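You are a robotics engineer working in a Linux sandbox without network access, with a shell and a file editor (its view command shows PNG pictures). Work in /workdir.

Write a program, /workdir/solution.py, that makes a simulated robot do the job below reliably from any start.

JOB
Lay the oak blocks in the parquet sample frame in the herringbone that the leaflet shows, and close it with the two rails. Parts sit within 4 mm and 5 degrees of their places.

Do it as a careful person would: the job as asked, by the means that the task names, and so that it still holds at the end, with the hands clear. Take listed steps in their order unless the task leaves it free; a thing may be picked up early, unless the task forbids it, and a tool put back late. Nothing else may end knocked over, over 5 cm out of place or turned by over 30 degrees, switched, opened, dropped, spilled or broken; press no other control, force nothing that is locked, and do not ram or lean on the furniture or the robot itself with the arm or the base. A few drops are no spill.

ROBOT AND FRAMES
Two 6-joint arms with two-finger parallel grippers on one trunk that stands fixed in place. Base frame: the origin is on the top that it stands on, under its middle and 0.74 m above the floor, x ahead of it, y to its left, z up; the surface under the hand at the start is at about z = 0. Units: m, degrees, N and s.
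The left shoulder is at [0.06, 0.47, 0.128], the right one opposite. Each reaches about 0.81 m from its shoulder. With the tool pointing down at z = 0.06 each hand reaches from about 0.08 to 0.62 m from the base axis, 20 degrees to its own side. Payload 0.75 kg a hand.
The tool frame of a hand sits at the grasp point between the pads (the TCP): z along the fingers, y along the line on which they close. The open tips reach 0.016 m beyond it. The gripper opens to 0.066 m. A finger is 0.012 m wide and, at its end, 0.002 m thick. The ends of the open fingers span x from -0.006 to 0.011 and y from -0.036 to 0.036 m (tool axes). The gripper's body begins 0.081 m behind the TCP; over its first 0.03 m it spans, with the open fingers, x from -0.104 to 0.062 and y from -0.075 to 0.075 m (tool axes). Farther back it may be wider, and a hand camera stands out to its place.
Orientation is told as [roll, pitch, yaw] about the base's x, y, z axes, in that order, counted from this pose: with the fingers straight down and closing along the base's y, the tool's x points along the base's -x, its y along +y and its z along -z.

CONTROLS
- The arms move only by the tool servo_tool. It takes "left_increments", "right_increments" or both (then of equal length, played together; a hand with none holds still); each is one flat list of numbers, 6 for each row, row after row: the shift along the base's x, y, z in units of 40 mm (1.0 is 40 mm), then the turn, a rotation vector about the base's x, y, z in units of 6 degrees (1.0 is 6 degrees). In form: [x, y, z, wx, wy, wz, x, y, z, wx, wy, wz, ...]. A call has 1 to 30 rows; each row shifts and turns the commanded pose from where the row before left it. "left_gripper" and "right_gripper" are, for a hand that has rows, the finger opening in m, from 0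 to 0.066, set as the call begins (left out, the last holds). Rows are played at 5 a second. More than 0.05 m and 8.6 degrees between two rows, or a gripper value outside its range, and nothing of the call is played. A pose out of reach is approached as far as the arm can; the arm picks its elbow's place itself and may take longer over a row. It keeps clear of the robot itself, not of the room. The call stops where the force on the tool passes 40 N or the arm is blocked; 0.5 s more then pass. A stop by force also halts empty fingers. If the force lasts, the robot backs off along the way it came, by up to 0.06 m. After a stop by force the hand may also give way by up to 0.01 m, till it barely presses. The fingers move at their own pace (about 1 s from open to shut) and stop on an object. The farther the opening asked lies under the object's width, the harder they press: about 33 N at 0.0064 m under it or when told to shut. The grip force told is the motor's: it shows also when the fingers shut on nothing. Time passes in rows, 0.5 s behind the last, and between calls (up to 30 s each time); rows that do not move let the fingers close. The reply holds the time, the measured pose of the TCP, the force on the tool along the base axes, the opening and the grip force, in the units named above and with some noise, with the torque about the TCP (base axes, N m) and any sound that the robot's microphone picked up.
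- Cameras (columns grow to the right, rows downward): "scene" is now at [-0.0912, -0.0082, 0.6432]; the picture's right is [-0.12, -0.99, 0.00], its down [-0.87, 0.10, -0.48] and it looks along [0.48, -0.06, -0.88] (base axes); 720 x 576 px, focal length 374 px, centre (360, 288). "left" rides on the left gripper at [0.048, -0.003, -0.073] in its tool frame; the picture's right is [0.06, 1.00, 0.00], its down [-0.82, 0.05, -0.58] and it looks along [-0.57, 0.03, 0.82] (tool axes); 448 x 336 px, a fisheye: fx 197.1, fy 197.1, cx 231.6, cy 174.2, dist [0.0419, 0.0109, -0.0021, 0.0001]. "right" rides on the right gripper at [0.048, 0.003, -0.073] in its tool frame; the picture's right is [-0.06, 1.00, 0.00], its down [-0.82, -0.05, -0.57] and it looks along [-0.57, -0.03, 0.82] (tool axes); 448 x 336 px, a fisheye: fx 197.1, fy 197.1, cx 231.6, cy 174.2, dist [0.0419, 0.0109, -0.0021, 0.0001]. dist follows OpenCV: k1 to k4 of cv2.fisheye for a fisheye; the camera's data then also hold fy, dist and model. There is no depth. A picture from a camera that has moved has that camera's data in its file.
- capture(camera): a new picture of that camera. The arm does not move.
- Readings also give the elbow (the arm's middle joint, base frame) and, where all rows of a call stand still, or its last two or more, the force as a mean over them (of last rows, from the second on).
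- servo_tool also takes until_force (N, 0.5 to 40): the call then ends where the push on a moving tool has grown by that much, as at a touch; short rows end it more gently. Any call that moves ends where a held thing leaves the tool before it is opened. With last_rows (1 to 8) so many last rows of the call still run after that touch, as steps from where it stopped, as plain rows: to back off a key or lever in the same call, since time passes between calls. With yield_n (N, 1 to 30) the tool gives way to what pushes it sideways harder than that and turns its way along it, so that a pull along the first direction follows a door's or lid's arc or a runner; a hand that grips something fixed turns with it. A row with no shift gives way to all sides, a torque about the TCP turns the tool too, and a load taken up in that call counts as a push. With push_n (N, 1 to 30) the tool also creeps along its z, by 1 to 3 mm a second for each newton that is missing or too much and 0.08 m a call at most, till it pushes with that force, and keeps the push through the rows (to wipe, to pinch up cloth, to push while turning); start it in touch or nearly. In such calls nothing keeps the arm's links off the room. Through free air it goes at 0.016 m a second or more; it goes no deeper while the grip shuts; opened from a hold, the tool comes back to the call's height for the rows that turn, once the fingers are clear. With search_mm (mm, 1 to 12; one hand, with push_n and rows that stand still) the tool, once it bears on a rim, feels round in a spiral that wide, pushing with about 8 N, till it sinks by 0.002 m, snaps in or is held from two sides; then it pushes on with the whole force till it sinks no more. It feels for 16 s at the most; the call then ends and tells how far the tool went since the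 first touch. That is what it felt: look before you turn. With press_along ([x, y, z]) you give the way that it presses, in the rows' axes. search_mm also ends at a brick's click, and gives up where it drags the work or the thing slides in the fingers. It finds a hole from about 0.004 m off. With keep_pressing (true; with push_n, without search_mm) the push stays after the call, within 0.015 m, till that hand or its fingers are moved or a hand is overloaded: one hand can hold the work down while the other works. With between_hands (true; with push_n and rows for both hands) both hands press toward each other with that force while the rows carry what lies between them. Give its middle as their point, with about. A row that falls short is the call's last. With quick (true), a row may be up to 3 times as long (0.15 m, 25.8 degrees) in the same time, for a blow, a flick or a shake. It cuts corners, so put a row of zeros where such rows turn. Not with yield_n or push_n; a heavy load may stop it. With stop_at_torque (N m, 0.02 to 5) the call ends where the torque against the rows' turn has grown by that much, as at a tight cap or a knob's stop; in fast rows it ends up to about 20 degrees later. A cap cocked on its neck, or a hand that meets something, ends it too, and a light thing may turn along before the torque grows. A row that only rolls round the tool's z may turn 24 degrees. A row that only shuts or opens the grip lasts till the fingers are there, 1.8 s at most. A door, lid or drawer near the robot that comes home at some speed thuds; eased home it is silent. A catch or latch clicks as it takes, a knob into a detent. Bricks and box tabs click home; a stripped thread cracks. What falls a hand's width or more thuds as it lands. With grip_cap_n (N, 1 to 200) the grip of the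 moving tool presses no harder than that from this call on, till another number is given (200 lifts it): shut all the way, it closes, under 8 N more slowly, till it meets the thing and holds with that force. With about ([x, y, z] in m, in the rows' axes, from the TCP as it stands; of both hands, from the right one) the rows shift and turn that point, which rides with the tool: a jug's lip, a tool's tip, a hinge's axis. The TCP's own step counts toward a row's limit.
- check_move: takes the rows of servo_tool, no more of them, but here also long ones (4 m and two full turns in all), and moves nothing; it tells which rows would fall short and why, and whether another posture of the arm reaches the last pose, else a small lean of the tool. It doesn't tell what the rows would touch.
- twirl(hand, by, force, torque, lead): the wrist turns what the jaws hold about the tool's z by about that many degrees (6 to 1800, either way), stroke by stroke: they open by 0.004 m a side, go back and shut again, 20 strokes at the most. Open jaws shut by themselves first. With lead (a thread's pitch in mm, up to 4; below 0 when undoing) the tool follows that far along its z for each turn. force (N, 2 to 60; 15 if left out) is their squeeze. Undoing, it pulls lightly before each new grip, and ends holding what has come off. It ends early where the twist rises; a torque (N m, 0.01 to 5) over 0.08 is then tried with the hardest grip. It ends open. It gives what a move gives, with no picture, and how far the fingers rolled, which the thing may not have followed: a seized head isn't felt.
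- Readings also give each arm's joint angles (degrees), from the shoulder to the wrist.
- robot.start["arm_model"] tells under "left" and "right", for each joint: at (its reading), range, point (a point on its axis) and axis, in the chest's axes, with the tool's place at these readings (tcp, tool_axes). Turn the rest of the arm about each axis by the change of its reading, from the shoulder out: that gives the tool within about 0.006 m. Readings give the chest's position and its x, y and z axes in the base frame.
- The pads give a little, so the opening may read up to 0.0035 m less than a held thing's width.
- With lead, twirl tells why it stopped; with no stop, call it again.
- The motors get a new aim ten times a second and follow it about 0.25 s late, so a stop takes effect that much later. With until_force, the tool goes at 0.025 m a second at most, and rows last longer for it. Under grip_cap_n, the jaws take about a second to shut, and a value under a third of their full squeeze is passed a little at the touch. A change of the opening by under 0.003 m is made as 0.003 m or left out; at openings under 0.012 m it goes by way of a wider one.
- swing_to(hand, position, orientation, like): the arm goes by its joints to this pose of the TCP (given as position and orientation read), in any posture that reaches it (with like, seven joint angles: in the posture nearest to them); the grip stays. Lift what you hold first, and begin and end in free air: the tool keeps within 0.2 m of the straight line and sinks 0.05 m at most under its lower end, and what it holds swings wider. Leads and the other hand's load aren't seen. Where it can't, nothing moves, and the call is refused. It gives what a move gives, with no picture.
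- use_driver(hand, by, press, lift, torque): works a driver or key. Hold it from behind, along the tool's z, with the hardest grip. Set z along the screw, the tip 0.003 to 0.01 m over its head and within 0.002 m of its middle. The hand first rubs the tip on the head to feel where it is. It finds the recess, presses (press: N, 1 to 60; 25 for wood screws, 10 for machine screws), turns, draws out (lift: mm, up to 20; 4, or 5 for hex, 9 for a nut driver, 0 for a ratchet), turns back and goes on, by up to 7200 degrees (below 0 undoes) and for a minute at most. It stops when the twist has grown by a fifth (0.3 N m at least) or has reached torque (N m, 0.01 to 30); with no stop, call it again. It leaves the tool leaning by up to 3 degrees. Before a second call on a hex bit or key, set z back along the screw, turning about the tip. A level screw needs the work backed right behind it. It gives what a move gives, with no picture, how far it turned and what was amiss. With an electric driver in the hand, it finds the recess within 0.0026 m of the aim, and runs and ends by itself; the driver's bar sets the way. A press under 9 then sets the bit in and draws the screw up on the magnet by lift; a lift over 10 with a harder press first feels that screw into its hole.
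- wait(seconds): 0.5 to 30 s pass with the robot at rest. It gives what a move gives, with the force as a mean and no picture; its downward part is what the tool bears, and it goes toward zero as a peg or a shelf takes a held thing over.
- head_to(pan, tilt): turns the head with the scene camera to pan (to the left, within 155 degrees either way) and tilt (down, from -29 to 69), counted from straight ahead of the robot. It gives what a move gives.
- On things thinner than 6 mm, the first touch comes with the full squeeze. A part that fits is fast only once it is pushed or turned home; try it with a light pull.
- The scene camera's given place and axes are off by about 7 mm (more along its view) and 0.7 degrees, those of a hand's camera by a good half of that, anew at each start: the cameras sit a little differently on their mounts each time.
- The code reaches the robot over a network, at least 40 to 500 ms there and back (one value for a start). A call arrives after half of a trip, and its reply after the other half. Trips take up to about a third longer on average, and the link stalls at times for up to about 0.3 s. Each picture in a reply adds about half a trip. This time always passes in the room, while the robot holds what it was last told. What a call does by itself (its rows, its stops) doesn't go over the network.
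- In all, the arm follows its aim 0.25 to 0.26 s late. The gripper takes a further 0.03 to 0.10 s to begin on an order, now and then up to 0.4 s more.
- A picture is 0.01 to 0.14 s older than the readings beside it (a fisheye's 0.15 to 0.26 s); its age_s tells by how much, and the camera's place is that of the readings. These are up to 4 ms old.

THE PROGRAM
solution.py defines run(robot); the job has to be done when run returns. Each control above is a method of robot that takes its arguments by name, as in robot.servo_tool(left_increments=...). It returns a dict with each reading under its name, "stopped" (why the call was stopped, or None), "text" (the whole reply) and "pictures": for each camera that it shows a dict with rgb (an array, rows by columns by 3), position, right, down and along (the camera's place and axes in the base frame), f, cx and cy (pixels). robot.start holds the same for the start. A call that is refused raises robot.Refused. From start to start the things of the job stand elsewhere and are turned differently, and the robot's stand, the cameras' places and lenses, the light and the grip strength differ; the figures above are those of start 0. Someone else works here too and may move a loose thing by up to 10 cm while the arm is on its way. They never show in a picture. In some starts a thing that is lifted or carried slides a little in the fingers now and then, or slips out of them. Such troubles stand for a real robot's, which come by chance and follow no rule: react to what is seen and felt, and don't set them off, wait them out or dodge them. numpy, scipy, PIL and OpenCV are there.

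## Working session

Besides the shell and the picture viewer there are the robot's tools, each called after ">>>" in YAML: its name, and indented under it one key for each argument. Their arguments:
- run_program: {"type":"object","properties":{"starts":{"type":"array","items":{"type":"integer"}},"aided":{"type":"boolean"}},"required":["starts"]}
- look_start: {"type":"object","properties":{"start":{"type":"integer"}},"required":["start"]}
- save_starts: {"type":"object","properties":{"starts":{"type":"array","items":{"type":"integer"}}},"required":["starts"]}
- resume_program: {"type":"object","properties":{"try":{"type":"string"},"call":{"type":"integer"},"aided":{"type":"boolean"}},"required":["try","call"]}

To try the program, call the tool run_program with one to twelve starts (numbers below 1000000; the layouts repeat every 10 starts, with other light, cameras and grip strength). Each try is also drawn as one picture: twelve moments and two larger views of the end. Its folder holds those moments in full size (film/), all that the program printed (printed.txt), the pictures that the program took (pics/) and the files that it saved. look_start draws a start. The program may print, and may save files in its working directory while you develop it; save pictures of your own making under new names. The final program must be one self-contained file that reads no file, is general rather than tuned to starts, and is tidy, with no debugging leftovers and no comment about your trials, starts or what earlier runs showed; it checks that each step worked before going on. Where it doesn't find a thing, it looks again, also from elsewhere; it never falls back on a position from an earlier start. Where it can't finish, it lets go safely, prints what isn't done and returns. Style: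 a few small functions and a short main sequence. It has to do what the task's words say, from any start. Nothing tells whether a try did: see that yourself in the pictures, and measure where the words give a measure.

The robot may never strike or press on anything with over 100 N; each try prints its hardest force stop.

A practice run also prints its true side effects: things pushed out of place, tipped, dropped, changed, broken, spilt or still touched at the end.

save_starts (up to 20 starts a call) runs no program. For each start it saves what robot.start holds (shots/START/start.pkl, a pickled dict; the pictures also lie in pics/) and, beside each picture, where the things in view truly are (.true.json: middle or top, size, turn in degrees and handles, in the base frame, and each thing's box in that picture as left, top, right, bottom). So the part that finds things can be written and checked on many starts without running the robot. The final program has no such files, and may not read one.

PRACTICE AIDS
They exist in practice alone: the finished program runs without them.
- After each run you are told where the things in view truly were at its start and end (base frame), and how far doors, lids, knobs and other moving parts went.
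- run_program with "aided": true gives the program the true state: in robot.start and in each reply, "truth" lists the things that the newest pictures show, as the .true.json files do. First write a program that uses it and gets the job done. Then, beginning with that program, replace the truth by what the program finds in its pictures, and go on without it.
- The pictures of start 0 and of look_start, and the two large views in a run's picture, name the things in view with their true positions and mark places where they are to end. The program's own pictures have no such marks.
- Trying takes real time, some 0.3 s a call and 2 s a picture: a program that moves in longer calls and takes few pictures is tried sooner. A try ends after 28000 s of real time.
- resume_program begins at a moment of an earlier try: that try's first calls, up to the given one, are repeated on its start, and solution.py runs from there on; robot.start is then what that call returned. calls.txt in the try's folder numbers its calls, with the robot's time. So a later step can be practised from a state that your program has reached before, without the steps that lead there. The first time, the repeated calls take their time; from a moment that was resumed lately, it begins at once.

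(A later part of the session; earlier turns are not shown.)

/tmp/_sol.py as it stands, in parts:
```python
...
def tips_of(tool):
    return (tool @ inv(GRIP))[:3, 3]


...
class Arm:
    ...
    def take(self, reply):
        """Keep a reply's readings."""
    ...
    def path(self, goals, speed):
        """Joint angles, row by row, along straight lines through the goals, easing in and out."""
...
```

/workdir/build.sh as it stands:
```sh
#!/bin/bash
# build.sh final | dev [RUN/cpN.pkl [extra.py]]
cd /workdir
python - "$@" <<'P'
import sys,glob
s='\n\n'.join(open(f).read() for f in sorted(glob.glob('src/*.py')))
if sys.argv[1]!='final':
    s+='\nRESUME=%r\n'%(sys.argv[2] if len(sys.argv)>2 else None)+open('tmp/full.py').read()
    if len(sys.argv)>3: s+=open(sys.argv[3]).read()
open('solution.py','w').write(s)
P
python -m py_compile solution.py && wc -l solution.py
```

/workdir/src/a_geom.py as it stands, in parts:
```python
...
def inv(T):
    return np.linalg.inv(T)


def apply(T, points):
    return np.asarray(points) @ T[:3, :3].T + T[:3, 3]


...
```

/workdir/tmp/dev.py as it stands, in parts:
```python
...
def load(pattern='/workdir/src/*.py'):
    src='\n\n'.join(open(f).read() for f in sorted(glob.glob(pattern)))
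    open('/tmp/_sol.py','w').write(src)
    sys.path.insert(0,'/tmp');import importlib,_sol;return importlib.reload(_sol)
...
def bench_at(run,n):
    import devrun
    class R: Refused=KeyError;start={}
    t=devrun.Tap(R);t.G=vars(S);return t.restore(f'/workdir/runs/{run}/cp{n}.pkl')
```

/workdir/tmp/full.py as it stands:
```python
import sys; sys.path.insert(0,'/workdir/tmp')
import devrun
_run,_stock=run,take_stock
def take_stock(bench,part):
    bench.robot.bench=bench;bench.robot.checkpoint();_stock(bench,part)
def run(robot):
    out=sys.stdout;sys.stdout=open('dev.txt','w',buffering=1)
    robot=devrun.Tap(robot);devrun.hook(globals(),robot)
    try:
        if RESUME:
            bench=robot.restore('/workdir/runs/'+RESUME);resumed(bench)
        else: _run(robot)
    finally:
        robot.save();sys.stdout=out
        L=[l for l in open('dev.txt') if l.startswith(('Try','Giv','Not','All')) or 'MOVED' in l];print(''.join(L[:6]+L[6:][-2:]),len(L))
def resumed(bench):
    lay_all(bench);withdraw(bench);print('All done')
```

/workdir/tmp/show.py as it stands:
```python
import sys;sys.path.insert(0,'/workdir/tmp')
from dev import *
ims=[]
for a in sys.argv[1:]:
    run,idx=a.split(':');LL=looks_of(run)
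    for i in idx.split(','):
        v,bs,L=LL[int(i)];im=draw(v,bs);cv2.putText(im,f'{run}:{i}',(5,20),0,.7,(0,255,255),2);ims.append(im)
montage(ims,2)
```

```bash
cd /workdir && for r in 041_start212 042_start208; do echo == $r; grep -E "rail|feel|Try|#|All" runs/$r/dev.txt | sed -E 's/ corr \[[^]]*\]//' | cut -c1-170; done; python - <<'P'
import cv2,glob,numpy as np
ims=[]
for r in ('041_start212','042_start208'):
    im=cv2.imread(sorted(glob.glob(f'/workdir/runs/{r}/film/*.png'))[-1]);h,w=im.shape[:2]
    ims.append(cv2.resize(im[int(.08*h):int(.68*h),int(.24*w):int(.76*w)],None,fx=2,fy=2,interpolation=cv2.INTER_CUBIC))
cv2.imwrite('/workdir/tmp/a.png',np.hstack(ims))
P
```

```text
== 041_start212
14 look2 l  sup 1.00/414 short rail 115/115+6/6 est-true [ 1.7  0.6  0.  -0.3] 0.3s
35 look5 r  sup 0.99/308 short rail 111/111+6/6 est-true [-0.5  0.3  0.  -0.5] 0.3s
INJECT high short rail
   feel 2.2
   feel -2.3
   feel -2.8
68 look8 r FAIL sup 0.77/707 short rail 21/116+0/28 est-true [ 7.  37.5  5.  -5. ] TRUE-PLACE [ -7.  -37.5  -5.    5. ] tilt 118 0.4s
Trying again: the right camera does not show the short rail.
84 look9 r  sup 0.97/924 short rail 91/92+19/19 TILT 26 EDGE est-true [ 1.2 -0.7  0.8  0.5] TRUE-PLACE [ -7.  -37.5  -5.    5. ] tilt 118 12.7s
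93 look12 r  sup 0.96/813 short rail 155/158+10/10 TILT 26 EDGE est-true [ 0.4 -1.9  3.1  1. ] TRUE-PLACE [ -7.  -37.5  -5.    5. ] tilt 118 0.3s
96 look13 r  sup 0.97/803 short rail 152/156+22/23 TILT 27 EDGE est-true [ 0.5 -1.8  2.7  0.8] TRUE-PLACE [ -7.  -37.5  -5.    5. ] tilt 118 0.3s
99 look14 r  sup 0.96/777 short rail 106/109+5/5 TILT 26 EDGE est-true [ 0.8 -1.5  2.1  1. ] TRUE-PLACE [ -7.  -37.5  -5.    5. ] tilt 118 0.2s
Trying again: the short rail was left to tip over onto its face.
124 look17 r  sup 1.00/338 short rail 91/91+5/5 est-true [ 0.3 -1.5  0.  -0.2] tilt 180 0.2s
133 look20 r  sup 0.98/223 short rail 110/110+6/6 est-true [ 0.6 -1.5  0.  -0.2] tilt 180 0.2s
   feel 1.8
   feel 1.7
   feel 1.7
168 look23 r  sup 0.96/693 short rail 103/116+26/28 est-true [ 0.2  0.4  0.  -0.2] TRUE-PLACE [-0.  -0.5  0.   0. ] tilt 180 0.3s
208 look31 r  sup 0.92/481 long rail 85/85+4/4 est-true [ 0.  -0.5  0.  -0.3] 0.3s
INJECT high long rail
   feel 1.8
   feel -3.7
   feel -1.6
242 look34 r FAIL sup 0.87/720 long rail 28/111+7/13 est-true [49.5  2.  12.   1. ] tilt 180 0.5s
Trying again: the right camera does not show the long rail.
259 look35 r  sup 0.92/771 long rail 133/133+0/0 est-true [0.1 0.7 0.  0.3] tilt 180 0.5s
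298 look43 r  sup 0.89/374 long rail 87/87+4/4 est-true [-0.3  1.6  0.   0.4] tilt 180 0.3s
   feel 2.1
   feel 2.2
   feel 2.3
333 look46 r  sup 1.00/711 long rail 110/110+12/12 est-true [ 0.2 -0.4  0.   0. ] TRUE-PLACE [-0.5  0.   0.   0. ] tilt 180 0.4s
All done
== 042_start208
16 look2 l  sup 0.94/432 short rail 116/116+5/5 est-true [ 0.9  0.8  0.  -0.3] 0.3s
38 look5 r  sup 0.97/330 short rail 116/116+6/6 est-true [-0.5  0.5  0.  -0.6] 0.3s
INJECT high short rail
   feel 1.6
   feel 13.5
   feel 13.8
   feel 1.8
   feel 13.5
   feel 13.6
Trying again: the short rail does not go down on its pegs.
111 look8 r  sup 0.98/803 short rail 87/94+4/5 TILT 17 EDGE est-true [ 2.9  0.8  5.1 -0.1] TRUE-PLACE [-10.    3.5  12.    0. ] 12.7s
120 look11 r  sup 0.99/750 short rail 107/109+0/0 TILT 17 EDGE est-true [-0.5  0.9  6.  -0.2] TRUE-PLACE [-10.    3.5  12.    0. ] 0.4s
   # 124 ['stops so far: 1, the hardest at 40 N', 'stopped in row 1 (right hand): the force on the tool passed its limit at 40 N (the readings are from after the stop); t
Trying again: the fingers did not close on the short rail.
142 look12 r  sup 0.95/598 short rail 97/100+6/6 TILT 2 EDGE est-true [ 1.6  0.6  7.  -0.1] TRUE-PLACE [-7.   3.5 12.   0. ] tilt 12 9.9s
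151 look15 r  sup 1.00/567 short rail 101/103+0/0 EDGE est-true [-1.2  1.8  9.  -0. ] TRUE-PLACE [-7.   3.5 12.   0. ] tilt 12 0.3s
Trying again: the fingers did not close on the short rail.
173 look16 r  sup 0.96/653 short rail 86/97+6/6 TILT 7 EDGE est-true [-14.6  -1.6  11.9  -0.1] TRUE-PLACE [-6.   2.5 12.   0. ] 10.8s
Trying again: a part is no longer where it was.
196 look19 r  sup 0.98/911 short rail 129/135+13/14 est-true [-0.8 -0.  -1.6 -0. ] TRUE-PLACE [-6.   2.5 12.   0. ] 7.7s
Trying again: the short rail could not be gripped where it lay.
221 look22 r  sup 0.94/660 short rail 140/140+20/20 TILT 4 EDGE est-true [ 0.1 -0.8  1.7 -0.5] TRUE-PLACE [ -8.  -14.5   1.    0. ] tilt 90 9.2s
230 look25 r  sup 0.98/558 short rail 113/113+5/5 TILT 1 EDGE est-true [-1.9 -0.2  1.8 -0.4] TRUE-PLACE [ -8.  -14.5   1.    0. ] tilt 90 0.3s
Trying again: the short rail was left to tip over onto its face.
256 look28 r  sup 0.97/471 short rail 128/128+16/16 est-true [-0.3 -0.9  0.  -0.3] tilt 180 0.2s
265 look31 r  sup 0.96/289 short rail 115/115+6/6 est-true [ 0.3 -1.8  0.  -0.2] tilt 180 0.2s
   feel 2.3
   feel 2.3
   feel 2.4
298 look34 r  sup 0.97/699 short rail 106/109+24/25 est-true [ 0.3 -0.5  0.  -0.2] TRUE-PLACE [-0.   0.5  0.   0. ] tilt 180 0.4s
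330 look41 r  sup 0.99/376 long rail 90/90+4/4 est-true [ 1.  -0.8  0.   0.2] 0.3s
INJECT high long rail
   feel 1.4
   feel 12.7
   feel 12.7
   feel 1.3
   feel 12.9
   feel 12.9
Trying again: the long rail does not go down on its pegs.
404 look44 r  sup 0.93/604 long rail 97/97+4/4 est-true [-0.1  0.6  0.  -0.3] tilt 180 0.5s
426 look50 r  sup 0.88/426 long rail 90/90+4/4 est-true [-0.2  1.   0.  -0.4] tilt 180 0.3s
   feel 1.8
   feel 1.7
   feel 1.9
460 look53 r  sup 1.00/717 long rail 107/107+13/13 est-true [ 0.  -0.8 -6.   0. ] TRUE-PLACE [-0.5  0.   6.   0. ] tilt 179 0.4s
All done
```

View /workdir/tmp/a.png

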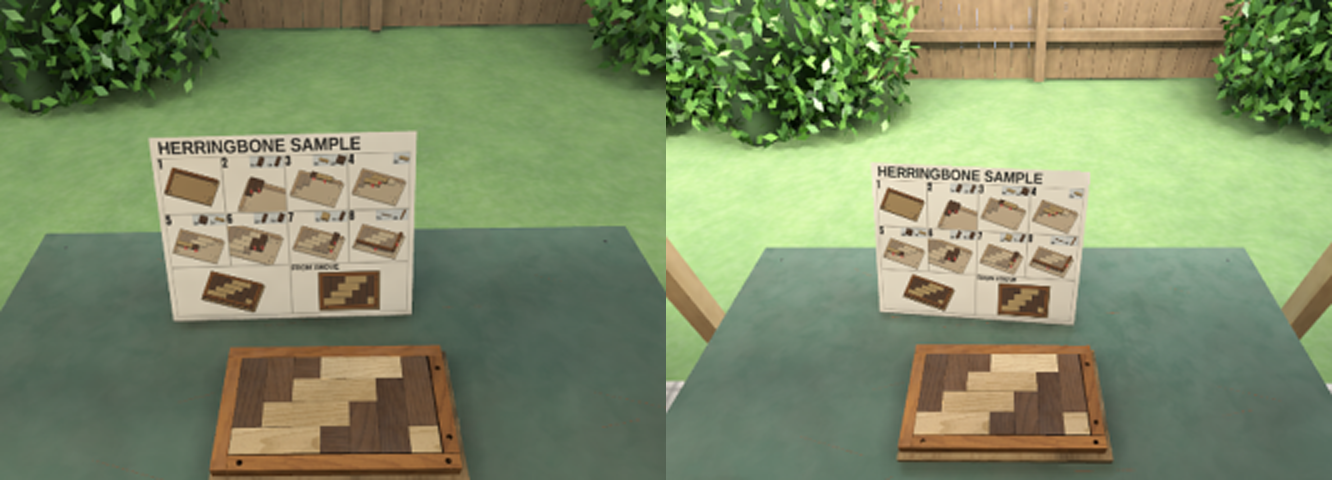

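```bash
cd /workdir && cat > tmp/t_trace.py <<'P'
import sys;sys.path.insert(0,'/workdir/tmp')
from dev import *
run,cp,a,b,name=sys.argv[1],int(sys.argv[2]),int(sys.argv[3]),int(sys.argv[4]),sys.argv[5]
B=bench_at(run,cp);log=pickle.load(open(f'/workdir/runs/{run}/log.pkl','rb'))
for n in range(a,min(b,len(log))):
    k,kw,r=log[n]
    t=[(t['centre'],t['yaw'],t.get('tilt')) for t in r.get('truth') or [] if name in t['name']]
    if k!='servo_tool': print(n,k,t);continue
    arm=B.arms[0 if 'left_increments' in kw else 1];arm.take(r);inc=np.reshape(kw[arm.name+'_increments'],(-1,6))
    print(n,arm.name[0],len(inc),'tips',np.round(apply(inv(B.frame),tips_of(arm.tool))*1e3,1),'Fz',r[arm.name+'_wrist_force'][2],'w %.1f'%(arm.opening*1e3),t)
P
ls runs/042_start208 | grep cp; python tmp/t_trace.py 042_start208 $(ls runs/042_start208 | grep cp | sed 's/cp//;s/.pkl//' | sort -n | tail -1) 434 470 "long frame"; python tmp/show.py 042_start208:53 041_start212:46
```

```text
cp0.pkl
cp124.pkl
cp155.pkl
cp180.pkl
cp205.pkl
cp248.pkl
cp298.pkl
cp389.pkl
cp96.pkl
434 r 11 tips [-179.7 -157.1   61.9] Fz -2.4 w 20.9 [([0.226, -0.001, 0.06], 90.0, 180)]
435 r 1 tips [-179.7 -157.    61.9] Fz -2.4 w 20.9 [([0.226, -0.001, 0.06], 90.0, 180)]
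436 capture [([0.226, -0.001, 0.06], 90.0, 180)]
437 r 4 tips [-185.2 -164.9   49.1] Fz -1.7 w 20.9 [([0.22, -0.009, 0.047], 90.0, 180)]
438 r 5 tips [-186.1 -164.8   38.2] Fz 3.6 w 20.9 [([0.219, -0.009, 0.036], 90.0, 180)]
439 r 6 tips [-185.  -156.6   36.3] Fz 2.3 w 20.9 [([0.221, -0.001, 0.034], 90.0, 180)]
440 r 6 tips [-180.6 -156.8   31.5] Fz -1.0 w 20.9 [([0.225, -0.001, 0.03], 90.0, 179)]
441 r 2 tips [-181.3 -157.3   30. ] Fz -3.2 w 20.9 [([0.224, -0.001, 0.028], 90.0, 179)]
442 r 3 tips [-183.3 -157.    31.3] Fz -4.9 w 25.8 []
443 r 13 tips [-180.8 -158.    34.9] Fz -5.3 w 25.8 []
444 r 8 tips [-181.7 -157.    54.3] Fz -6.4 w 25.8 []
445 r 7 tips [-152.5  -96.9   60.2] Fz -2.5 w 0.0 []
446 r 3 tips [-148.4  -98.5   52.7] Fz 4.2 w 0.0 []
447 r 6 tips [-148.7  -99.    33.5] Fz 10.6 w 0.0 []
448 r 5 tips [-149.5  -98.4   57. ] Fz -5.7 w 0.0 []
449 r 6 tips [-179.9  -98.3   58. ] Fz -1.6 w 0.0 []
450 r 3 tips [-181.   -99.    50.8] Fz 3.2 w 0.0 []
451 r 6 tips [-180.1  -98.1   33.5] Fz 9.3 w 0.0 []
452 r 5 tips [-179.8  -97.3   57.1] Fz -6.2 w 0.0 []
453 r 9 tips [-181.7 -217.4   64.6] Fz -1.3 w 0.0 []
454 r 4 tips [-178.1 -219.2   52.2] Fz 4.7 w 0.0 []
455 r 2 tips [-181.4 -218.4   51.3] Fz -0.4 w 0.0 []
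456 r 6 tips [-180.2 -218.1   33.7] Fz 15.3 w 0.0 []
457 r 5 tips [-180.1 -218.2   56.6] Fz -6.6 w 0.0 []
458 r 15 tips [-188.6 -212.2   75.4] Fz -4.9 w 66.1 []
459 r 1 tips [-188.5 -212.1   75.7] Fz -5.1 w 66.1 []
460 capture []
461 r 26 tips [-151.8 -693.5  257.9] Fz -5.2 w 66.1 []
462 r 3 tips [-150.2 -697.   259.7] Fz -7.0 w 66.1 []
```

View /workdir/tmp/a.png

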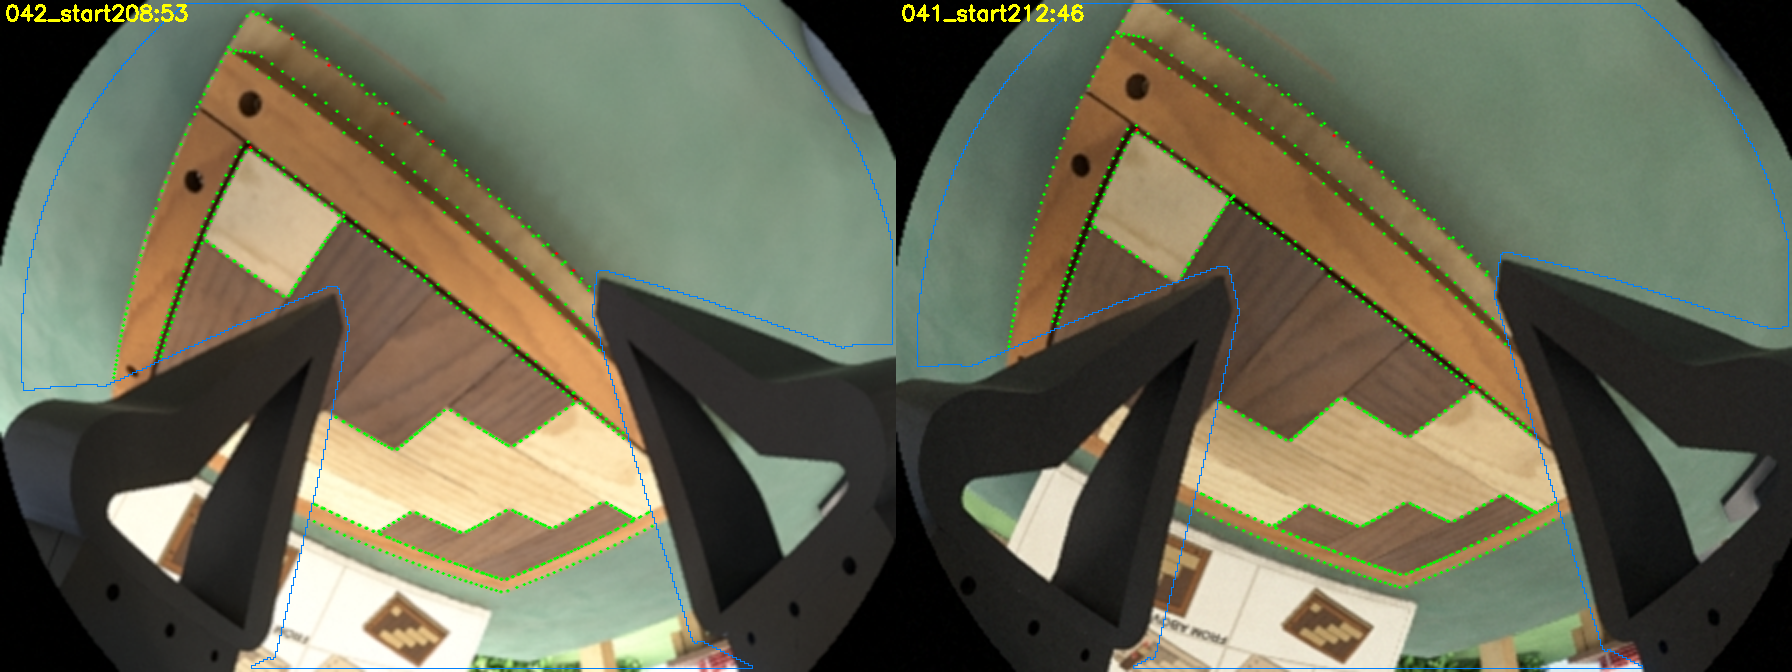

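```bash
cd /workdir && ./build.sh final && awk 'length>120' solution.py | wc -l
```

```text
1646 solution.py
0
```

>>> run_program:
  starts: [214,215,216,217,218,219,220,221,222,223]
  aided: false

```text
start 214: the program ran to its end; ended at 1545 s after 739 calls; force stops 0; side effects: none; picture: runs/043_start214/film.png
truly, at the start (base frame, m): long light oak block middle [0.231, 0.293, 0.01], turned -9.0 degrees; long light oak block middle [0.254, -0.272, 0.01], turned 3.0 degrees; long light oak block middle [0.219, 0.386, 0.01], turned 2.0 degrees; square light oak block middle [0.442, 0.381, 0.01], turned 17.0 degrees; long light oak block middle [0.199, -0.362, 0.01], turned -3.0 degrees; long dark oak block middle [0.262, 0.474, 0.01], turned -11.0 degrees; short dark oak block middle [0.383, 0.288, 0.01], turned -20.0 degrees; short dark oak block middle [0.373, -0.351, 0.01], turned 7.0 degrees; long dark oak block middle [0.239, -0.438, 0.01], turned -5.0 degrees; square dark oak block middle [0.512, 0.433, 0.01], turned 3.0 degrees; long dark oak block middle [0.429, -0.28, 0.01], turned 9.0 degrees; short frame rail middle [0.286, 0.22, 0.01], turned 0.0 degrees; long frame rail middle [0.399, -0.21, 0.01], turned 0.0 degrees; parquet leaflet middle [0.595, 0.044, 0.133], turned -98.0 degrees
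truly, at the end (base frame, m): long light oak block middle [0.3, 0.053, 0.022], turned 90.0 degrees; long light oak block middle [0.342, 0.011, 0.022], turned 90.0 degrees; long light oak block middle [0.258, 0.094, 0.022], turned 90.0 degrees; square light oak block middle [0.258, -0.114, 0.022], turned -180.0 degrees; square dark oak block middle [0.258, 0.011, 0.022], turned -90.0 degrees; long light oak block middle [0.384, -0.03, 0.022], turned 90.0 degrees; long dark oak block middle [0.341, 0.137, 0.022], turned 0.0 degrees; short dark oak block middle [0.362, 0.095, 0.022], turned 0.0 degrees; short dark oak block middle [0.279, -0.031, 0.022], turned 0.0 degrees; long dark oak block middle [0.341, -0.114, 0.022], turned 0.0 degrees; square dark oak block middle [0.383, 0.053, 0.022], turned 0.0 degrees; long dark oak block middle [0.3, -0.072, 0.022], turned -180.0 degrees; short frame rail middle [0.32, -0.148, 0.022], turned -180.0 degrees; long frame rail middle [0.225, -0.001, 0.022], turned -90.0 degrees
Trying again: the left camera does not show the short dark block.
Trying again: the short dark block slipped out of the left hand.
All blocks and both rails are in place.

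start 215: the program ran to its end; ended at 1455 s after 699 calls; force stops 0; side effects: none; picture: runs/043_start215/film.png
truly, at the start (base frame, m): long light oak block middle [0.237, 0.302, 0.01], turned -8.0 degrees; long light oak block middle [0.23, -0.276, 0.01], turned 6.0 degrees; long light oak block middle [0.247, 0.372, 0.01], turned -1.0 degrees; square light oak block middle [0.517, 0.353, 0.01], turned -8.0 degrees; long light oak block middle [0.27, -0.351, 0.01], turned -2.0 degrees; long dark oak block middle [0.247, 0.444, 0.01], turned 7.0 degrees; short dark oak block middle [0.423, 0.304, 0.01], turned 4.0 degrees; short dark oak block middle [0.413, -0.363, 0.01], turned 0.0 degrees; long dark oak block middle [0.267, -0.444, 0.01], turned -6.0 degrees; square dark oak block middle [0.492, 0.463, 0.01], turned 6.0 degrees; long dark oak block middle [0.48, -0.281, 0.01], turned -9.0 degrees; short frame rail middle [0.332, 0.225, 0.01], turned -9.0 degrees; long frame rail middle [0.338, -0.218, 0.01], turned -1.0 degrees; parquet leaflet middle [0.59, 0.072, 0.133], turned -93.0 degrees
truly, at the end (base frame, m): long light oak block middle [0.3, 0.053, 0.022], turned 90.0 degrees; long light oak block middle [0.342, 0.011, 0.022], turned 90.0 degrees; long light oak block middle [0.258, 0.094, 0.022], turned 90.0 degrees; square light oak block middle [0.258, -0.114, 0.022], turned 90.0 degrees; square dark oak block middle [0.259, 0.011, 0.022], turned 0.0 degrees; long light oak block middle [0.384, -0.03, 0.022], turned 90.0 degrees; long dark oak block middle [0.341, 0.137, 0.022], turned 0.0 degrees; short dark oak block middle [0.362, 0.095, 0.022], turned -180.0 degrees; short dark oak block middle [0.279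, -0.031, 0.022], turned 0.0 degrees; long dark oak block middle [0.341, -0.114, 0.022], turned 0.0 degrees; square dark oak block middle [0.384, 0.053, 0.022], turned 0.0 degrees; long dark oak block middle [0.3, -0.072, 0.022], turned -180.0 degrees; short frame rail middle [0.32, -0.149, 0.022], turned -180.0 degrees; long frame rail middle [0.225, -0.001, 0.022], turned 90.0 degrees
All blocks and both rails are in place.

start 216: the program ran to its end; ended at 1329 s after 728 calls; force stops 0; side effects: none; picture: runs/043_start216/film.png
truly, at the start (base frame, m): long light oak block middle [0.197, 0.294, 0.01], turned -10.0 degrees; long light oak block middle [0.16, -0.253, 0.01], turned -30.0 degrees; long light oak block middle [0.271, 0.375, 0.01], turned 0.0 degrees; square light oak block middle [0.31, 0.294, 0.01], turned 18.0 degrees; square dark oak block middle [0.378, -0.444, 0.01], turned -12.0 degrees; long light oak block middle [0.234, -0.354, 0.01], turned 3.0 degrees; long dark oak block middle [0.262, 0.44, 0.01], turned 6.0 degrees; short dark oak block middle [0.397, 0.286, 0.01], turned -7.0 degrees; short dark oak block middle [0.479, -0.374, 0.01], turned -26.0 degrees; long dark oak block middle [0.261, -0.457, 0.01], turned 26.0 degrees; square dark oak block middle [0.383, 0.361, 0.01], turned -27.0 degrees; long dark oak block middle [0.461, -0.281, 0.01], turned 10.0 degrees; short frame rail middle [0.268, 0.217, 0.01], turned -3.0 degrees; long frame rail middle [0.402, -0.221, 0.01], turned 1.0 degrees; parquet leaflet middle [0.583, 0.065, 0.133], turned -95.0 degrees
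truly, at the end (base frame, m): long light oak block middle [0.3, 0.053, 0.022], turned 90.0 degrees; long light oak block middle [0.342, 0.011, 0.022], turned 90.0 degrees; long light oak block middle [0.258, 0.094, 0.022], turned 90.0 degrees; square light oak block middle [0.258, -0.114, 0.022], turned 0.0 degrees; square dark oak block middle [0.258, 0.011, 0.022], turned 91.0 degrees; long light oak block middle [0.384, -0.03, 0.022], turned 90.0 degrees; long dark oak block middle [0.342, 0.136, 0.022], turned 0.0 degrees; short dark oak block middle [0.362, 0.095, 0.022], turned 0.0 degrees; short dark oak block middle [0.279, -0.031, 0.022], turned -180.0 degrees; long dark oak block middle [0.341, -0.114, 0.022], turned 0.0 degrees; square dark oak block middle [0.384, 0.053, 0.022], turned -180.0 degrees; long dark oak block middle [0.3, -0.073, 0.022], turned -180.0 degrees; short frame rail middle [0.32, -0.149, 0.022], turned -180.0 degrees; long frame rail middle [0.224, -0.001, 0.022], turned 90.0 degrees
All blocks and both rails are in place.

start 217: the program ran to its end; ended at 1397 s after 777 calls; force stops 0; side effects: none; picture: runs/043_start217/film.png
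truly, at the start (base frame, m): long light oak block middle [0.283, 0.304, 0.01], turned 4.0 degrees; long light oak block middle [0.182, -0.283, 0.01], turned -9.0 degrees; long light oak block middle [0.282, 0.376, 0.01], turned -6.0 degrees; square light oak block middle [0.399, 0.373, 0.01], turned 26.0 degrees; square dark oak block middle [0.462, -0.443, 0.01], turned 5.0 degrees; long light oak block middle [0.241, -0.359, 0.01], turned 7.0 degrees; long dark oak block middle [0.256, 0.463, 0.01], turned 15.0 degrees; short dark oak block middle [0.407, 0.302, 0.01], turned 5.0 degrees; short dark oak block middle [0.419, -0.355, 0.01], turned 5.0 degrees; long dark oak block middle [0.268, -0.45, 0.01], turned -20.0 degrees; square dark oak block middle [0.498, 0.449, 0.01], turned -23.0 degrees; long dark oak block middle [0.497, -0.284, 0.01], turned -6.0 degrees; short frame rail middle [0.292, 0.229, 0.01], turned 2.0 degrees; long frame rail middle [0.367, -0.206, 0.01], turned 1.0 degrees
truly, at the end (base frame, m): long light oak block middle [0.3, 0.053, 0.022], turned 90.0 degrees; long light oak block middle [0.342, 0.011, 0.022], turned 90.0 degrees; long light oak block middle [0.258, 0.094, 0.022], turned 90.0 degrees; square light oak block middle [0.258, -0.114, 0.022], turned -180.0 degrees; square dark oak block middle [0.259, 0.011, 0.022], turned 0.0 degrees; long light oak block middle [0.384, -0.03, 0.022], turned 90.0 degrees; long dark oak block middle [0.341, 0.137, 0.022], turned 0.0 degrees; short dark oak block middle [0.362, 0.095, 0.022], turned -180.0 degrees; short dark oak block middle [0.279, -0.031, 0.022], turned 0.0 degrees; long dark oak block middle [0.341, -0.114, 0.022], turned 0.0 degrees; square dark oak block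 middle [0.384, 0.053, 0.022], turned -90.0 degrees; long dark oak block middle [0.3, -0.073, 0.022], turned -180.0 degrees; short frame rail middle [0.32, -0.148, 0.022], turned -180.0 degrees; long frame rail middle [0.224, -0.001, 0.022], turned -90.0 degrees
Trying again: the long rail slipped out of the right hand.
Trying again: the long rail has slid in the fingers.
All blocks and both rails are in place.

start 218: the program ran to its end; ended at 1311 s after 749 calls; force stops 0; side effects: none; picture: runs/043_start218/film.png
truly, at the start (base frame, m): long light oak block middle [0.258, 0.305, 0.01], turned 4.0 degrees; long light oak block middle [0.273, -0.263, 0.01], turned 0.0 degrees; long light oak block middle [0.281, 0.382, 0.01], turned 2.0 degrees; square light oak block middle [0.39, 0.347, 0.01], turned -8.0 degrees; square dark oak block middle [0.509, -0.34, 0.01], turned 12.0 degrees; long light oak block middle [0.128, -0.3, 0.01], turned -4.0 degrees; long dark oak block middle [0.266, 0.479, 0.01], turned -23.0 degrees; short dark oak block middle [0.427, 0.28, 0.01], turned 5.0 degrees; short dark oak block middle [0.333, -0.356, 0.01], turned -3.0 degrees; long dark oak block middle [0.242, -0.458, 0.01], turned -26.0 degrees; square dark oak block middle [0.401, 0.481, 0.01], turned 16.0 degrees; long dark oak block middle [0.438, -0.278, 0.01], turned -1.0 degrees; short frame rail middle [0.324, 0.22, 0.01], turned 6.0 degrees; long frame rail middle [0.392, -0.207, 0.01], turned -3.0 degrees
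truly, at the end (base frame, m): long light oak block middle [0.3, 0.053, 0.022], turned 90.0 degrees; long light oak block middle [0.342, 0.011, 0.022], turned 90.0 degrees; long light oak block middle [0.258, 0.094, 0.022], turned 90.0 degrees; square light oak block middle [0.258, -0.115, 0.022], turned 91.0 degrees; square dark oak block middle [0.258, 0.01, 0.022], turned 1.0 degrees; long light oak block middle [0.384, -0.03, 0.022], turned 90.0 degrees; long dark oak block middle [0.342, 0.136, 0.022], turned 0.0 degrees; short dark oak block middle [0.362, 0.095, 0.022], turned -180.0 degrees; short dark oak block middle [0.279, -0.031, 0.022], turned 1.0 degrees; long dark oak block middle [0.341, -0.114, 0.022], turned 0.0 degrees; square dark oak block middle [0.383, 0.053, 0.022], turned 0.0 degrees; long dark oak block middle [0.3, -0.073, 0.022], turned -179.0 degrees; short frame rail middle [0.32, -0.149, 0.022], turned -180.0 degrees; long frame rail middle [0.225, -0.001, 0.022], turned -90.0 degrees
Trying again: the long light block slipped out of the right hand.
All blocks and both rails are in place.

start 219: the program ran to its end; ended at 1406 s after 709 calls; force stops 0; side effects: none; picture: runs/043_start219/film.png
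truly, at the start (base frame, m): long light oak block middle [0.223, 0.283, 0.01], turned 1.0 degrees; long light oak block middle [0.269, -0.284, 0.01], turned 1.0 degrees; long light oak block middle [0.195, 0.357, 0.01], turned 14.0 degrees; square light oak block middle [0.427, 0.386, 0.01], turned -5.0 degrees; square dark oak block middle [0.336, -0.373, 0.01], turned -14.0 degrees; long light oak block middle [0.227, -0.354, 0.01], turned -2.0 degrees; long dark oak block middle [0.26, 0.432, 0.01], turned 1.0 degrees; short dark oak block middle [0.362, 0.31, 0.01], turned 2.0 degrees; short dark oak block middle [0.42, -0.349, 0.01], turned 2.0 degrees; long dark oak block middle [0.249, -0.446, 0.01], turned -2.0 degrees; square dark oak block middle [0.428, 0.486, 0.01], turned -18.0 degrees; long dark oak block middle [0.43, -0.281, 0.01], turned 3.0 degrees; short frame rail middle [0.411, 0.237, 0.01], turned 2.0 degrees; long frame rail middle [0.429, -0.213, 0.01], turned 5.0 degrees
truly, at the end (base frame, m): long light oak block middle [0.3, 0.053, 0.022], turned 90.0 degrees; long light oak block middle [0.342, 0.011, 0.022], turned 90.0 degrees; long light oak block middle [0.258, 0.094, 0.022], turned 90.0 degrees; square light oak block middle [0.258, -0.114, 0.022], turned 90.0 degrees; square dark oak block middle [0.259, 0.011, 0.022], turned 90.0 degrees; long light oak block middle [0.384, -0.03, 0.022], turned 90.0 degrees; long dark oak block middle [0.341, 0.137, 0.022], turned 0.0 degrees; short dark oak block middle [0.362, 0.095, 0.022], turned 0.0 degrees; short dark oak block middle [0.279, -0.031, 0.022], turned 0.0 degrees; long dark oak block middle [0.341, -0.114, 0.022], turned 0.0 degrees; square dark oak block middle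 [0.384, 0.053, 0.022], turned -90.0 degrees; long dark oak block middle [0.3, -0.072, 0.022], turned -180.0 degrees; short frame rail middle [0.32, -0.149, 0.022], turned -180.0 degrees; long frame rail middle [0.224, -0.001, 0.022], turned -90.0 degrees
All blocks and both rails are in place.

start 220: the program ran to its end; ended at 1377 s after 777 calls; force stops 0; side effects: none; picture: runs/043_start220/film.png
truly, at the start (base frame, m): long light oak block middle [0.223, 0.201, 0.01], turned 2.0 degrees; long light oak block middle [0.167, -0.347, 0.01], turned -17.0 degrees; long light oak block middle [0.274, 0.268, 0.01], turned -1.0 degrees; square light oak block middle [0.422, 0.28, 0.01], turned 20.0 degrees; square dark oak block middle [0.469, -0.521, 0.01], turned 5.0 degrees; long light oak block middle [0.259, -0.445, 0.01], turned -13.0 degrees; long dark oak block middle [0.181, 0.346, 0.01], turned 19.0 degrees; short dark oak block middle [0.375, 0.205, 0.01], turned -5.0 degrees; short dark oak block middle [0.41, -0.45, 0.01], turned -12.0 degrees; long dark oak block middle [0.255, -0.538, 0.01], turned -16.0 degrees; square dark oak block middle [0.302, 0.39, 0.01], turned -14.0 degrees; long dark oak block middle [0.426, -0.375, 0.01], turned 1.0 degrees; short frame rail middle [0.293, 0.145, 0.01], turned -2.0 degrees; long frame rail middle [0.417, -0.322, 0.01], turned -1.0 degrees; parquet leaflet middle [0.587, 0.013, 0.133], turned -97.0 degrees
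truly, at the end (base frame, m): long light oak block middle [0.3, -0.047, 0.022], turned -90.0 degrees; long light oak block middle [0.342, -0.089, 0.022], turned 90.0 degrees; long light oak block middle [0.258, -0.005, 0.022], turned 90.0 degrees; square light oak block middle [0.258, -0.214, 0.022], turned -180.0 degrees; square dark oak block middle [0.259, -0.089, 0.022], turned 0.0 degrees; long light oak block middle [0.384, -0.13, 0.022], turned 90.0 degrees; long dark oak block middle [0.341, 0.037, 0.022], turned 0.0 degrees; short dark oak block middle [0.363, -0.005, 0.022], turned -180.0 degrees; short dark oak block middle [0.279, -0.131, 0.022], turned 0.0 degrees; long dark oak block middle [0.342, -0.214, 0.022], turned 0.0 degrees; square dark oak block middle [0.384, -0.047, 0.022], turned 0.0 degrees; long dark oak block middle [0.3, -0.172, 0.022], turned 0.0 degrees; short frame rail middle [0.32, -0.248, 0.022], turned 180.0 degrees; long frame rail middle [0.224, -0.101, 0.022], turned -90.0 degrees
Trying again: the left camera does not show the long dark block.
All blocks and both rails are in place.

start 221: the program ran to its end; ended at 1306 s after 735 calls; force stops 0; side effects: none; picture: runs/043_start221/film.png
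truly, at the start (base frame, m): long light oak block middle [0.251, 0.305, 0.01], turned -8.0 degrees; long light oak block middle [0.263, -0.289, 0.01], turned 3.0 degrees; long light oak block middle [0.265, 0.37, 0.01], turned 0.0 degrees; square light oak block middle [0.406, 0.357, 0.01], turned 6.0 degrees; square dark oak block middle [0.415, -0.42, 0.01], turned -13.0 degrees; long light oak block middle [0.231, -0.35, 0.01], turned 1.0 degrees; long dark oak block middle [0.259, 0.465, 0.01], turned -21.0 degrees; short dark oak block middle [0.41, 0.277, 0.01], turned -37.0 degrees; short dark oak block middle [0.384, -0.351, 0.01], turned 0.0 degrees; long dark oak block middle [0.261, -0.465, 0.01], turned 28.0 degrees; square dark oak block middle [0.379, 0.478, 0.01], turned 34.0 degrees; long dark oak block middle [0.43, -0.283, 0.01], turned -1.0 degrees; short frame rail middle [0.238, 0.222, 0.01], turned 3.0 degrees; long frame rail middle [0.32, -0.211, 0.01], turned 6.0 degrees
truly, at the end (base frame, m): long light oak block middle [0.3, 0.053, 0.022], turned 90.0 degrees; long light oak block middle [0.342, 0.011, 0.022], turned 90.0 degrees; long light oak block middle [0.258, 0.094, 0.022], turned 90.0 degrees; square light oak block middle [0.258, -0.114, 0.022], turned -90.0 degrees; square dark oak block middle [0.259, 0.011, 0.022], turned -180.0 degrees; long light oak block middle [0.384, -0.03, 0.022], turned 90.0 degrees; long dark oak block middle [0.341, 0.137, 0.022], turned 0.0 degrees; short dark oak block middle [0.363, 0.095, 0.022], turned 0.0 degrees; short dark oak block middle [0.279, -0.031, 0.022], turned 0.0 degrees; long dark oak block middle [0.341, -0.114, 0.022], turned 0.0 degrees; square dark oak block middle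 [0.384, 0.053, 0.022], turned 90.0 degrees; long dark oak block middle [0.3, -0.073, 0.022], turned -180.0 degrees; short frame rail middle [0.32, -0.148, 0.022], turned -180.0 degrees; long frame rail middle [0.224, -0.001, 0.022], turned 90.0 degrees
Trying again: the left camera does not show the square dark block.
All blocks and both rails are in place.

start 222: the program ran to its end; ended at 1546 s after 791 calls; force stops 0; side effects: none; picture: runs/043_start222/film.png
truly, at the start (base frame, m): long light oak block middle [0.215, 0.294, 0.01], turned 11.0 degrees; long light oak block middle [0.212, -0.251, 0.01], turned 23.0 degrees; long light oak block middle [0.211, 0.386, 0.01], turned 1.0 degrees; square light oak block middle [0.388, 0.372, 0.01], turned -30.0 degrees; square dark oak block middle [0.434, -0.453, 0.01], turned -7.0 degrees; long light oak block middle [0.24, -0.34, 0.01], turned -4.0 degrees; long dark oak block middle [0.245, 0.477, 0.01], turned -22.0 degrees; short dark oak block middle [0.375, 0.296, 0.01], turned 8.0 degrees; short dark oak block middle [0.428, -0.361, 0.01], turned -6.0 degrees; long dark oak block middle [0.244, -0.456, 0.01], turned -23.0 degrees; square dark oak block middle [0.511, 0.393, 0.01], turned 11.0 degrees; long dark oak block middle [0.457, -0.285, 0.01], turned 4.0 degrees; short frame rail middle [0.335, 0.232, 0.01], turned 1.0 degrees; long frame rail middle [0.452, -0.189, 0.01], turned 11.0 degrees
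truly, at the end (base frame, m): long light oak block middle [0.3, 0.053, 0.022], turned 90.0 degrees; long light oak block middle [0.342, 0.011, 0.022], turned -90.0 degrees; long light oak block middle [0.258, 0.093, 0.022], turned 90.0 degrees; square light oak block middle [0.258, -0.115, 0.022], turned 90.0 degrees; square dark oak block middle [0.258, 0.01, 0.022], turned -180.0 degrees; long light oak block middle [0.383, -0.03, 0.022], turned 90.0 degrees; long dark oak block middle [0.341, 0.136, 0.022], turned 0.0 degrees; short dark oak block middle [0.362, 0.095, 0.022], turned 0.0 degrees; short dark oak block middle [0.279, -0.032, 0.022], turned 0.0 degrees; long dark oak block middle [0.341, -0.114, 0.022], turned 0.0 degrees; square dark oak block middle [0.383, 0.053, 0.022], turned -90.0 degrees; long dark oak block middle [0.3, -0.073, 0.022], turned -180.0 degrees; short frame rail middle [0.32, -0.149, 0.022], turned 180.0 degrees; long frame rail middle [0.225, -0.001, 0.022], turned -90.0 degrees
Trying again: the right camera does not show the short dark block.
All blocks and both rails are in place.

start 223: the program ran to its end; ended at 1382 s after 762 calls; force stops 0; side effects: none; picture: runs/043_start223/film.png
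truly, at the start (base frame, m): long light oak block middle [0.241, 0.201, 0.01], turned 10.0 degrees; long light oak block middle [0.262, -0.384, 0.01], turned -1.0 degrees; long light oak block middle [0.254, 0.285, 0.01], turned 0.0 degrees; square light oak block middle [0.469, 0.131, 0.01], turned -7.0 degrees; square dark oak block middle [0.502, -0.54, 0.01], turned 25.0 degrees; long light oak block middle [0.254, -0.453, 0.01], turned -2.0 degrees; long dark oak block middle [0.218, 0.371, 0.01], turned -7.0 degrees; short dark oak block middle [0.381, 0.192, 0.01], turned 3.0 degrees; short dark oak block middle [0.501, -0.452, 0.01], turned 0.0 degrees; long dark oak block middle [0.221, -0.565, 0.01], turned -19.0 degrees; square dark oak block middle [0.469, 0.299, 0.01], turned 4.0 degrees; long dark oak block middle [0.438, -0.371, 0.01], turned 8.0 degrees; short frame rail middle [0.305, 0.133, 0.01], turned -3.0 degrees; long frame rail middle [0.372, -0.302, 0.01], turned 3.0 degrees; parquet leaflet middle [0.62, -0.018, 0.133], turned -91.0 degrees
truly, at the end (base frame, m): long light oak block middle [0.3, -0.047, 0.022], turned -90.0 degrees; long light oak block middle [0.342, -0.089, 0.022], turned 90.0 degrees; long light oak block middle [0.258, -0.005, 0.022], turned 90.0 degrees; square light oak block middle [0.258, -0.214, 0.022], turned -180.0 degrees; square dark oak block middle [0.259, -0.089, 0.022], turned -90.0 degrees; long light oak block middle [0.384, -0.13, 0.022], turned 90.0 degrees; long dark oak block middle [0.341, 0.037, 0.022], turned 0.0 degrees; short dark oak block middle [0.363, -0.005, 0.022], turned -180.0 degrees; short dark oak block middle [0.279, -0.131, 0.022], turned 0.0 degrees; long dark oak block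 middle [0.342, -0.214, 0.022], turned 0.0 degrees; square dark oak block middle [0.384, -0.047, 0.022], turned -180.0 degrees; long dark oak block middle [0.3, -0.172, 0.022], turned 0.0 degrees; short frame rail middle [0.32, -0.248, 0.022], turned 180.0 degrees; long frame rail middle [0.224, -0.101, 0.022], turned 90.0 degrees
All blocks and both rails are in place.
```

```bash
cd /workdir && cp solution.py tmp/final_043.py && rm -rf /tmp/src_043 && cp -r src /tmp/src_043
python - <<'P'
import cv2,glob,numpy as np
ims=[]
for s in range(214,224):
    f=sorted(glob.glob(f'runs/043_start{s}/film/*.png'))[-1];im=cv2.imread(f)
    h,w=im.shape[:2];c=im[int(.08*h):int(.68*h),int(.24*w):int(.76*w)]
    c=cv2.resize(c,(300,277),interpolation=cv2.INTER_AREA);cv2.putText(c,str(s),(5,20),0,.7,(0,255,255),2);ims.append(c)
cv2.imwrite('tmp/a.png',np.vstack([np.hstack(ims[:5]),np.hstack(ims[5:])]))
P
for s in 214 220 221 222; do echo $s $(ls runs/043_start$s/pics | grep -E "scene.*(png|jpg)" | sed 's/_scene.*//' | tr '\n' ' '); done
```

```text
214 000 005 056 102 110 127 173 217 261 304 352 400 442 481 541 580 643 717
220 000 005 058 065 128 194 262 302 362 426 479 519 557 595 635 702 776
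221 000 005 057 103 153 160 215 254 295 351 415 459 497 539 580 644 715
222 000 005 058 114 168 215 255 324 374 443 483 492 533 575 614 683 754
```

View /workdir/tmp/a.png

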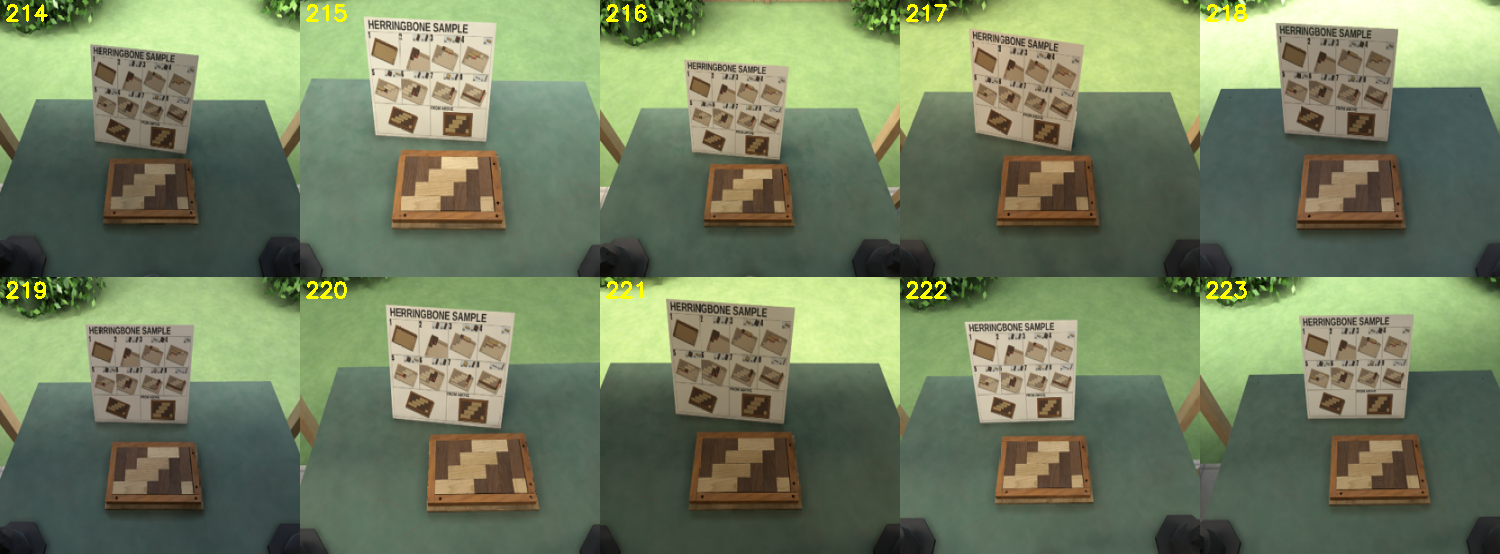

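```bash
cd /workdir && python - <<'P'
import cv2,glob,numpy as np
cols=[]
for s,a,b in ((214,102,110),(220,58,65),(221,153,160),(222,483,492)):
    c=[]
    for n in (a,b):
        im=cv2.imread([f for f in glob.glob(f'runs/043_start{s}/pics/{n:03d}_scene.*') if not f.endswith('json')][0])[110:430]
        im=cv2.resize(im,None,fx=.62,fy=.62,interpolation=cv2.INTER_AREA);cv2.putText(im,f'{s}:{n}',(5,18),0,.6,(0,255,255),2);c.append(im)
    cols.append(np.vstack(c))
cv2.imwrite('tmp/a.png',np.vstack([np.hstack(cols[:2]),np.hstack(cols[2:])]))
P
```

```text
(no output)
```

View /workdir/tmp/a.png

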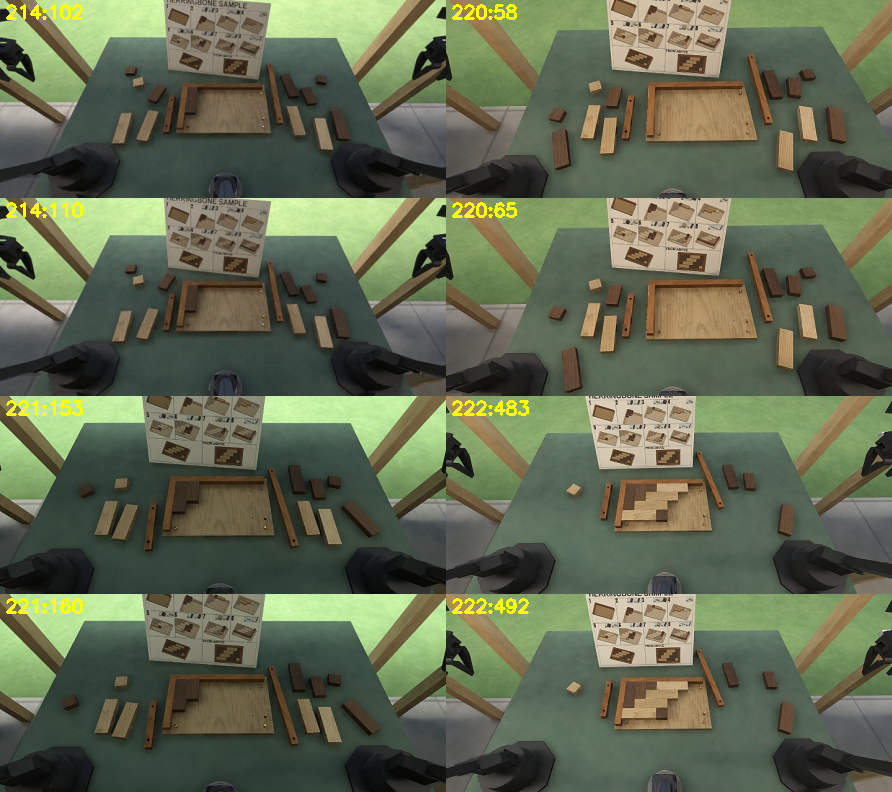

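```bash
cd /workdir && ./build.sh dev
```

```text
1665 solution.py
```

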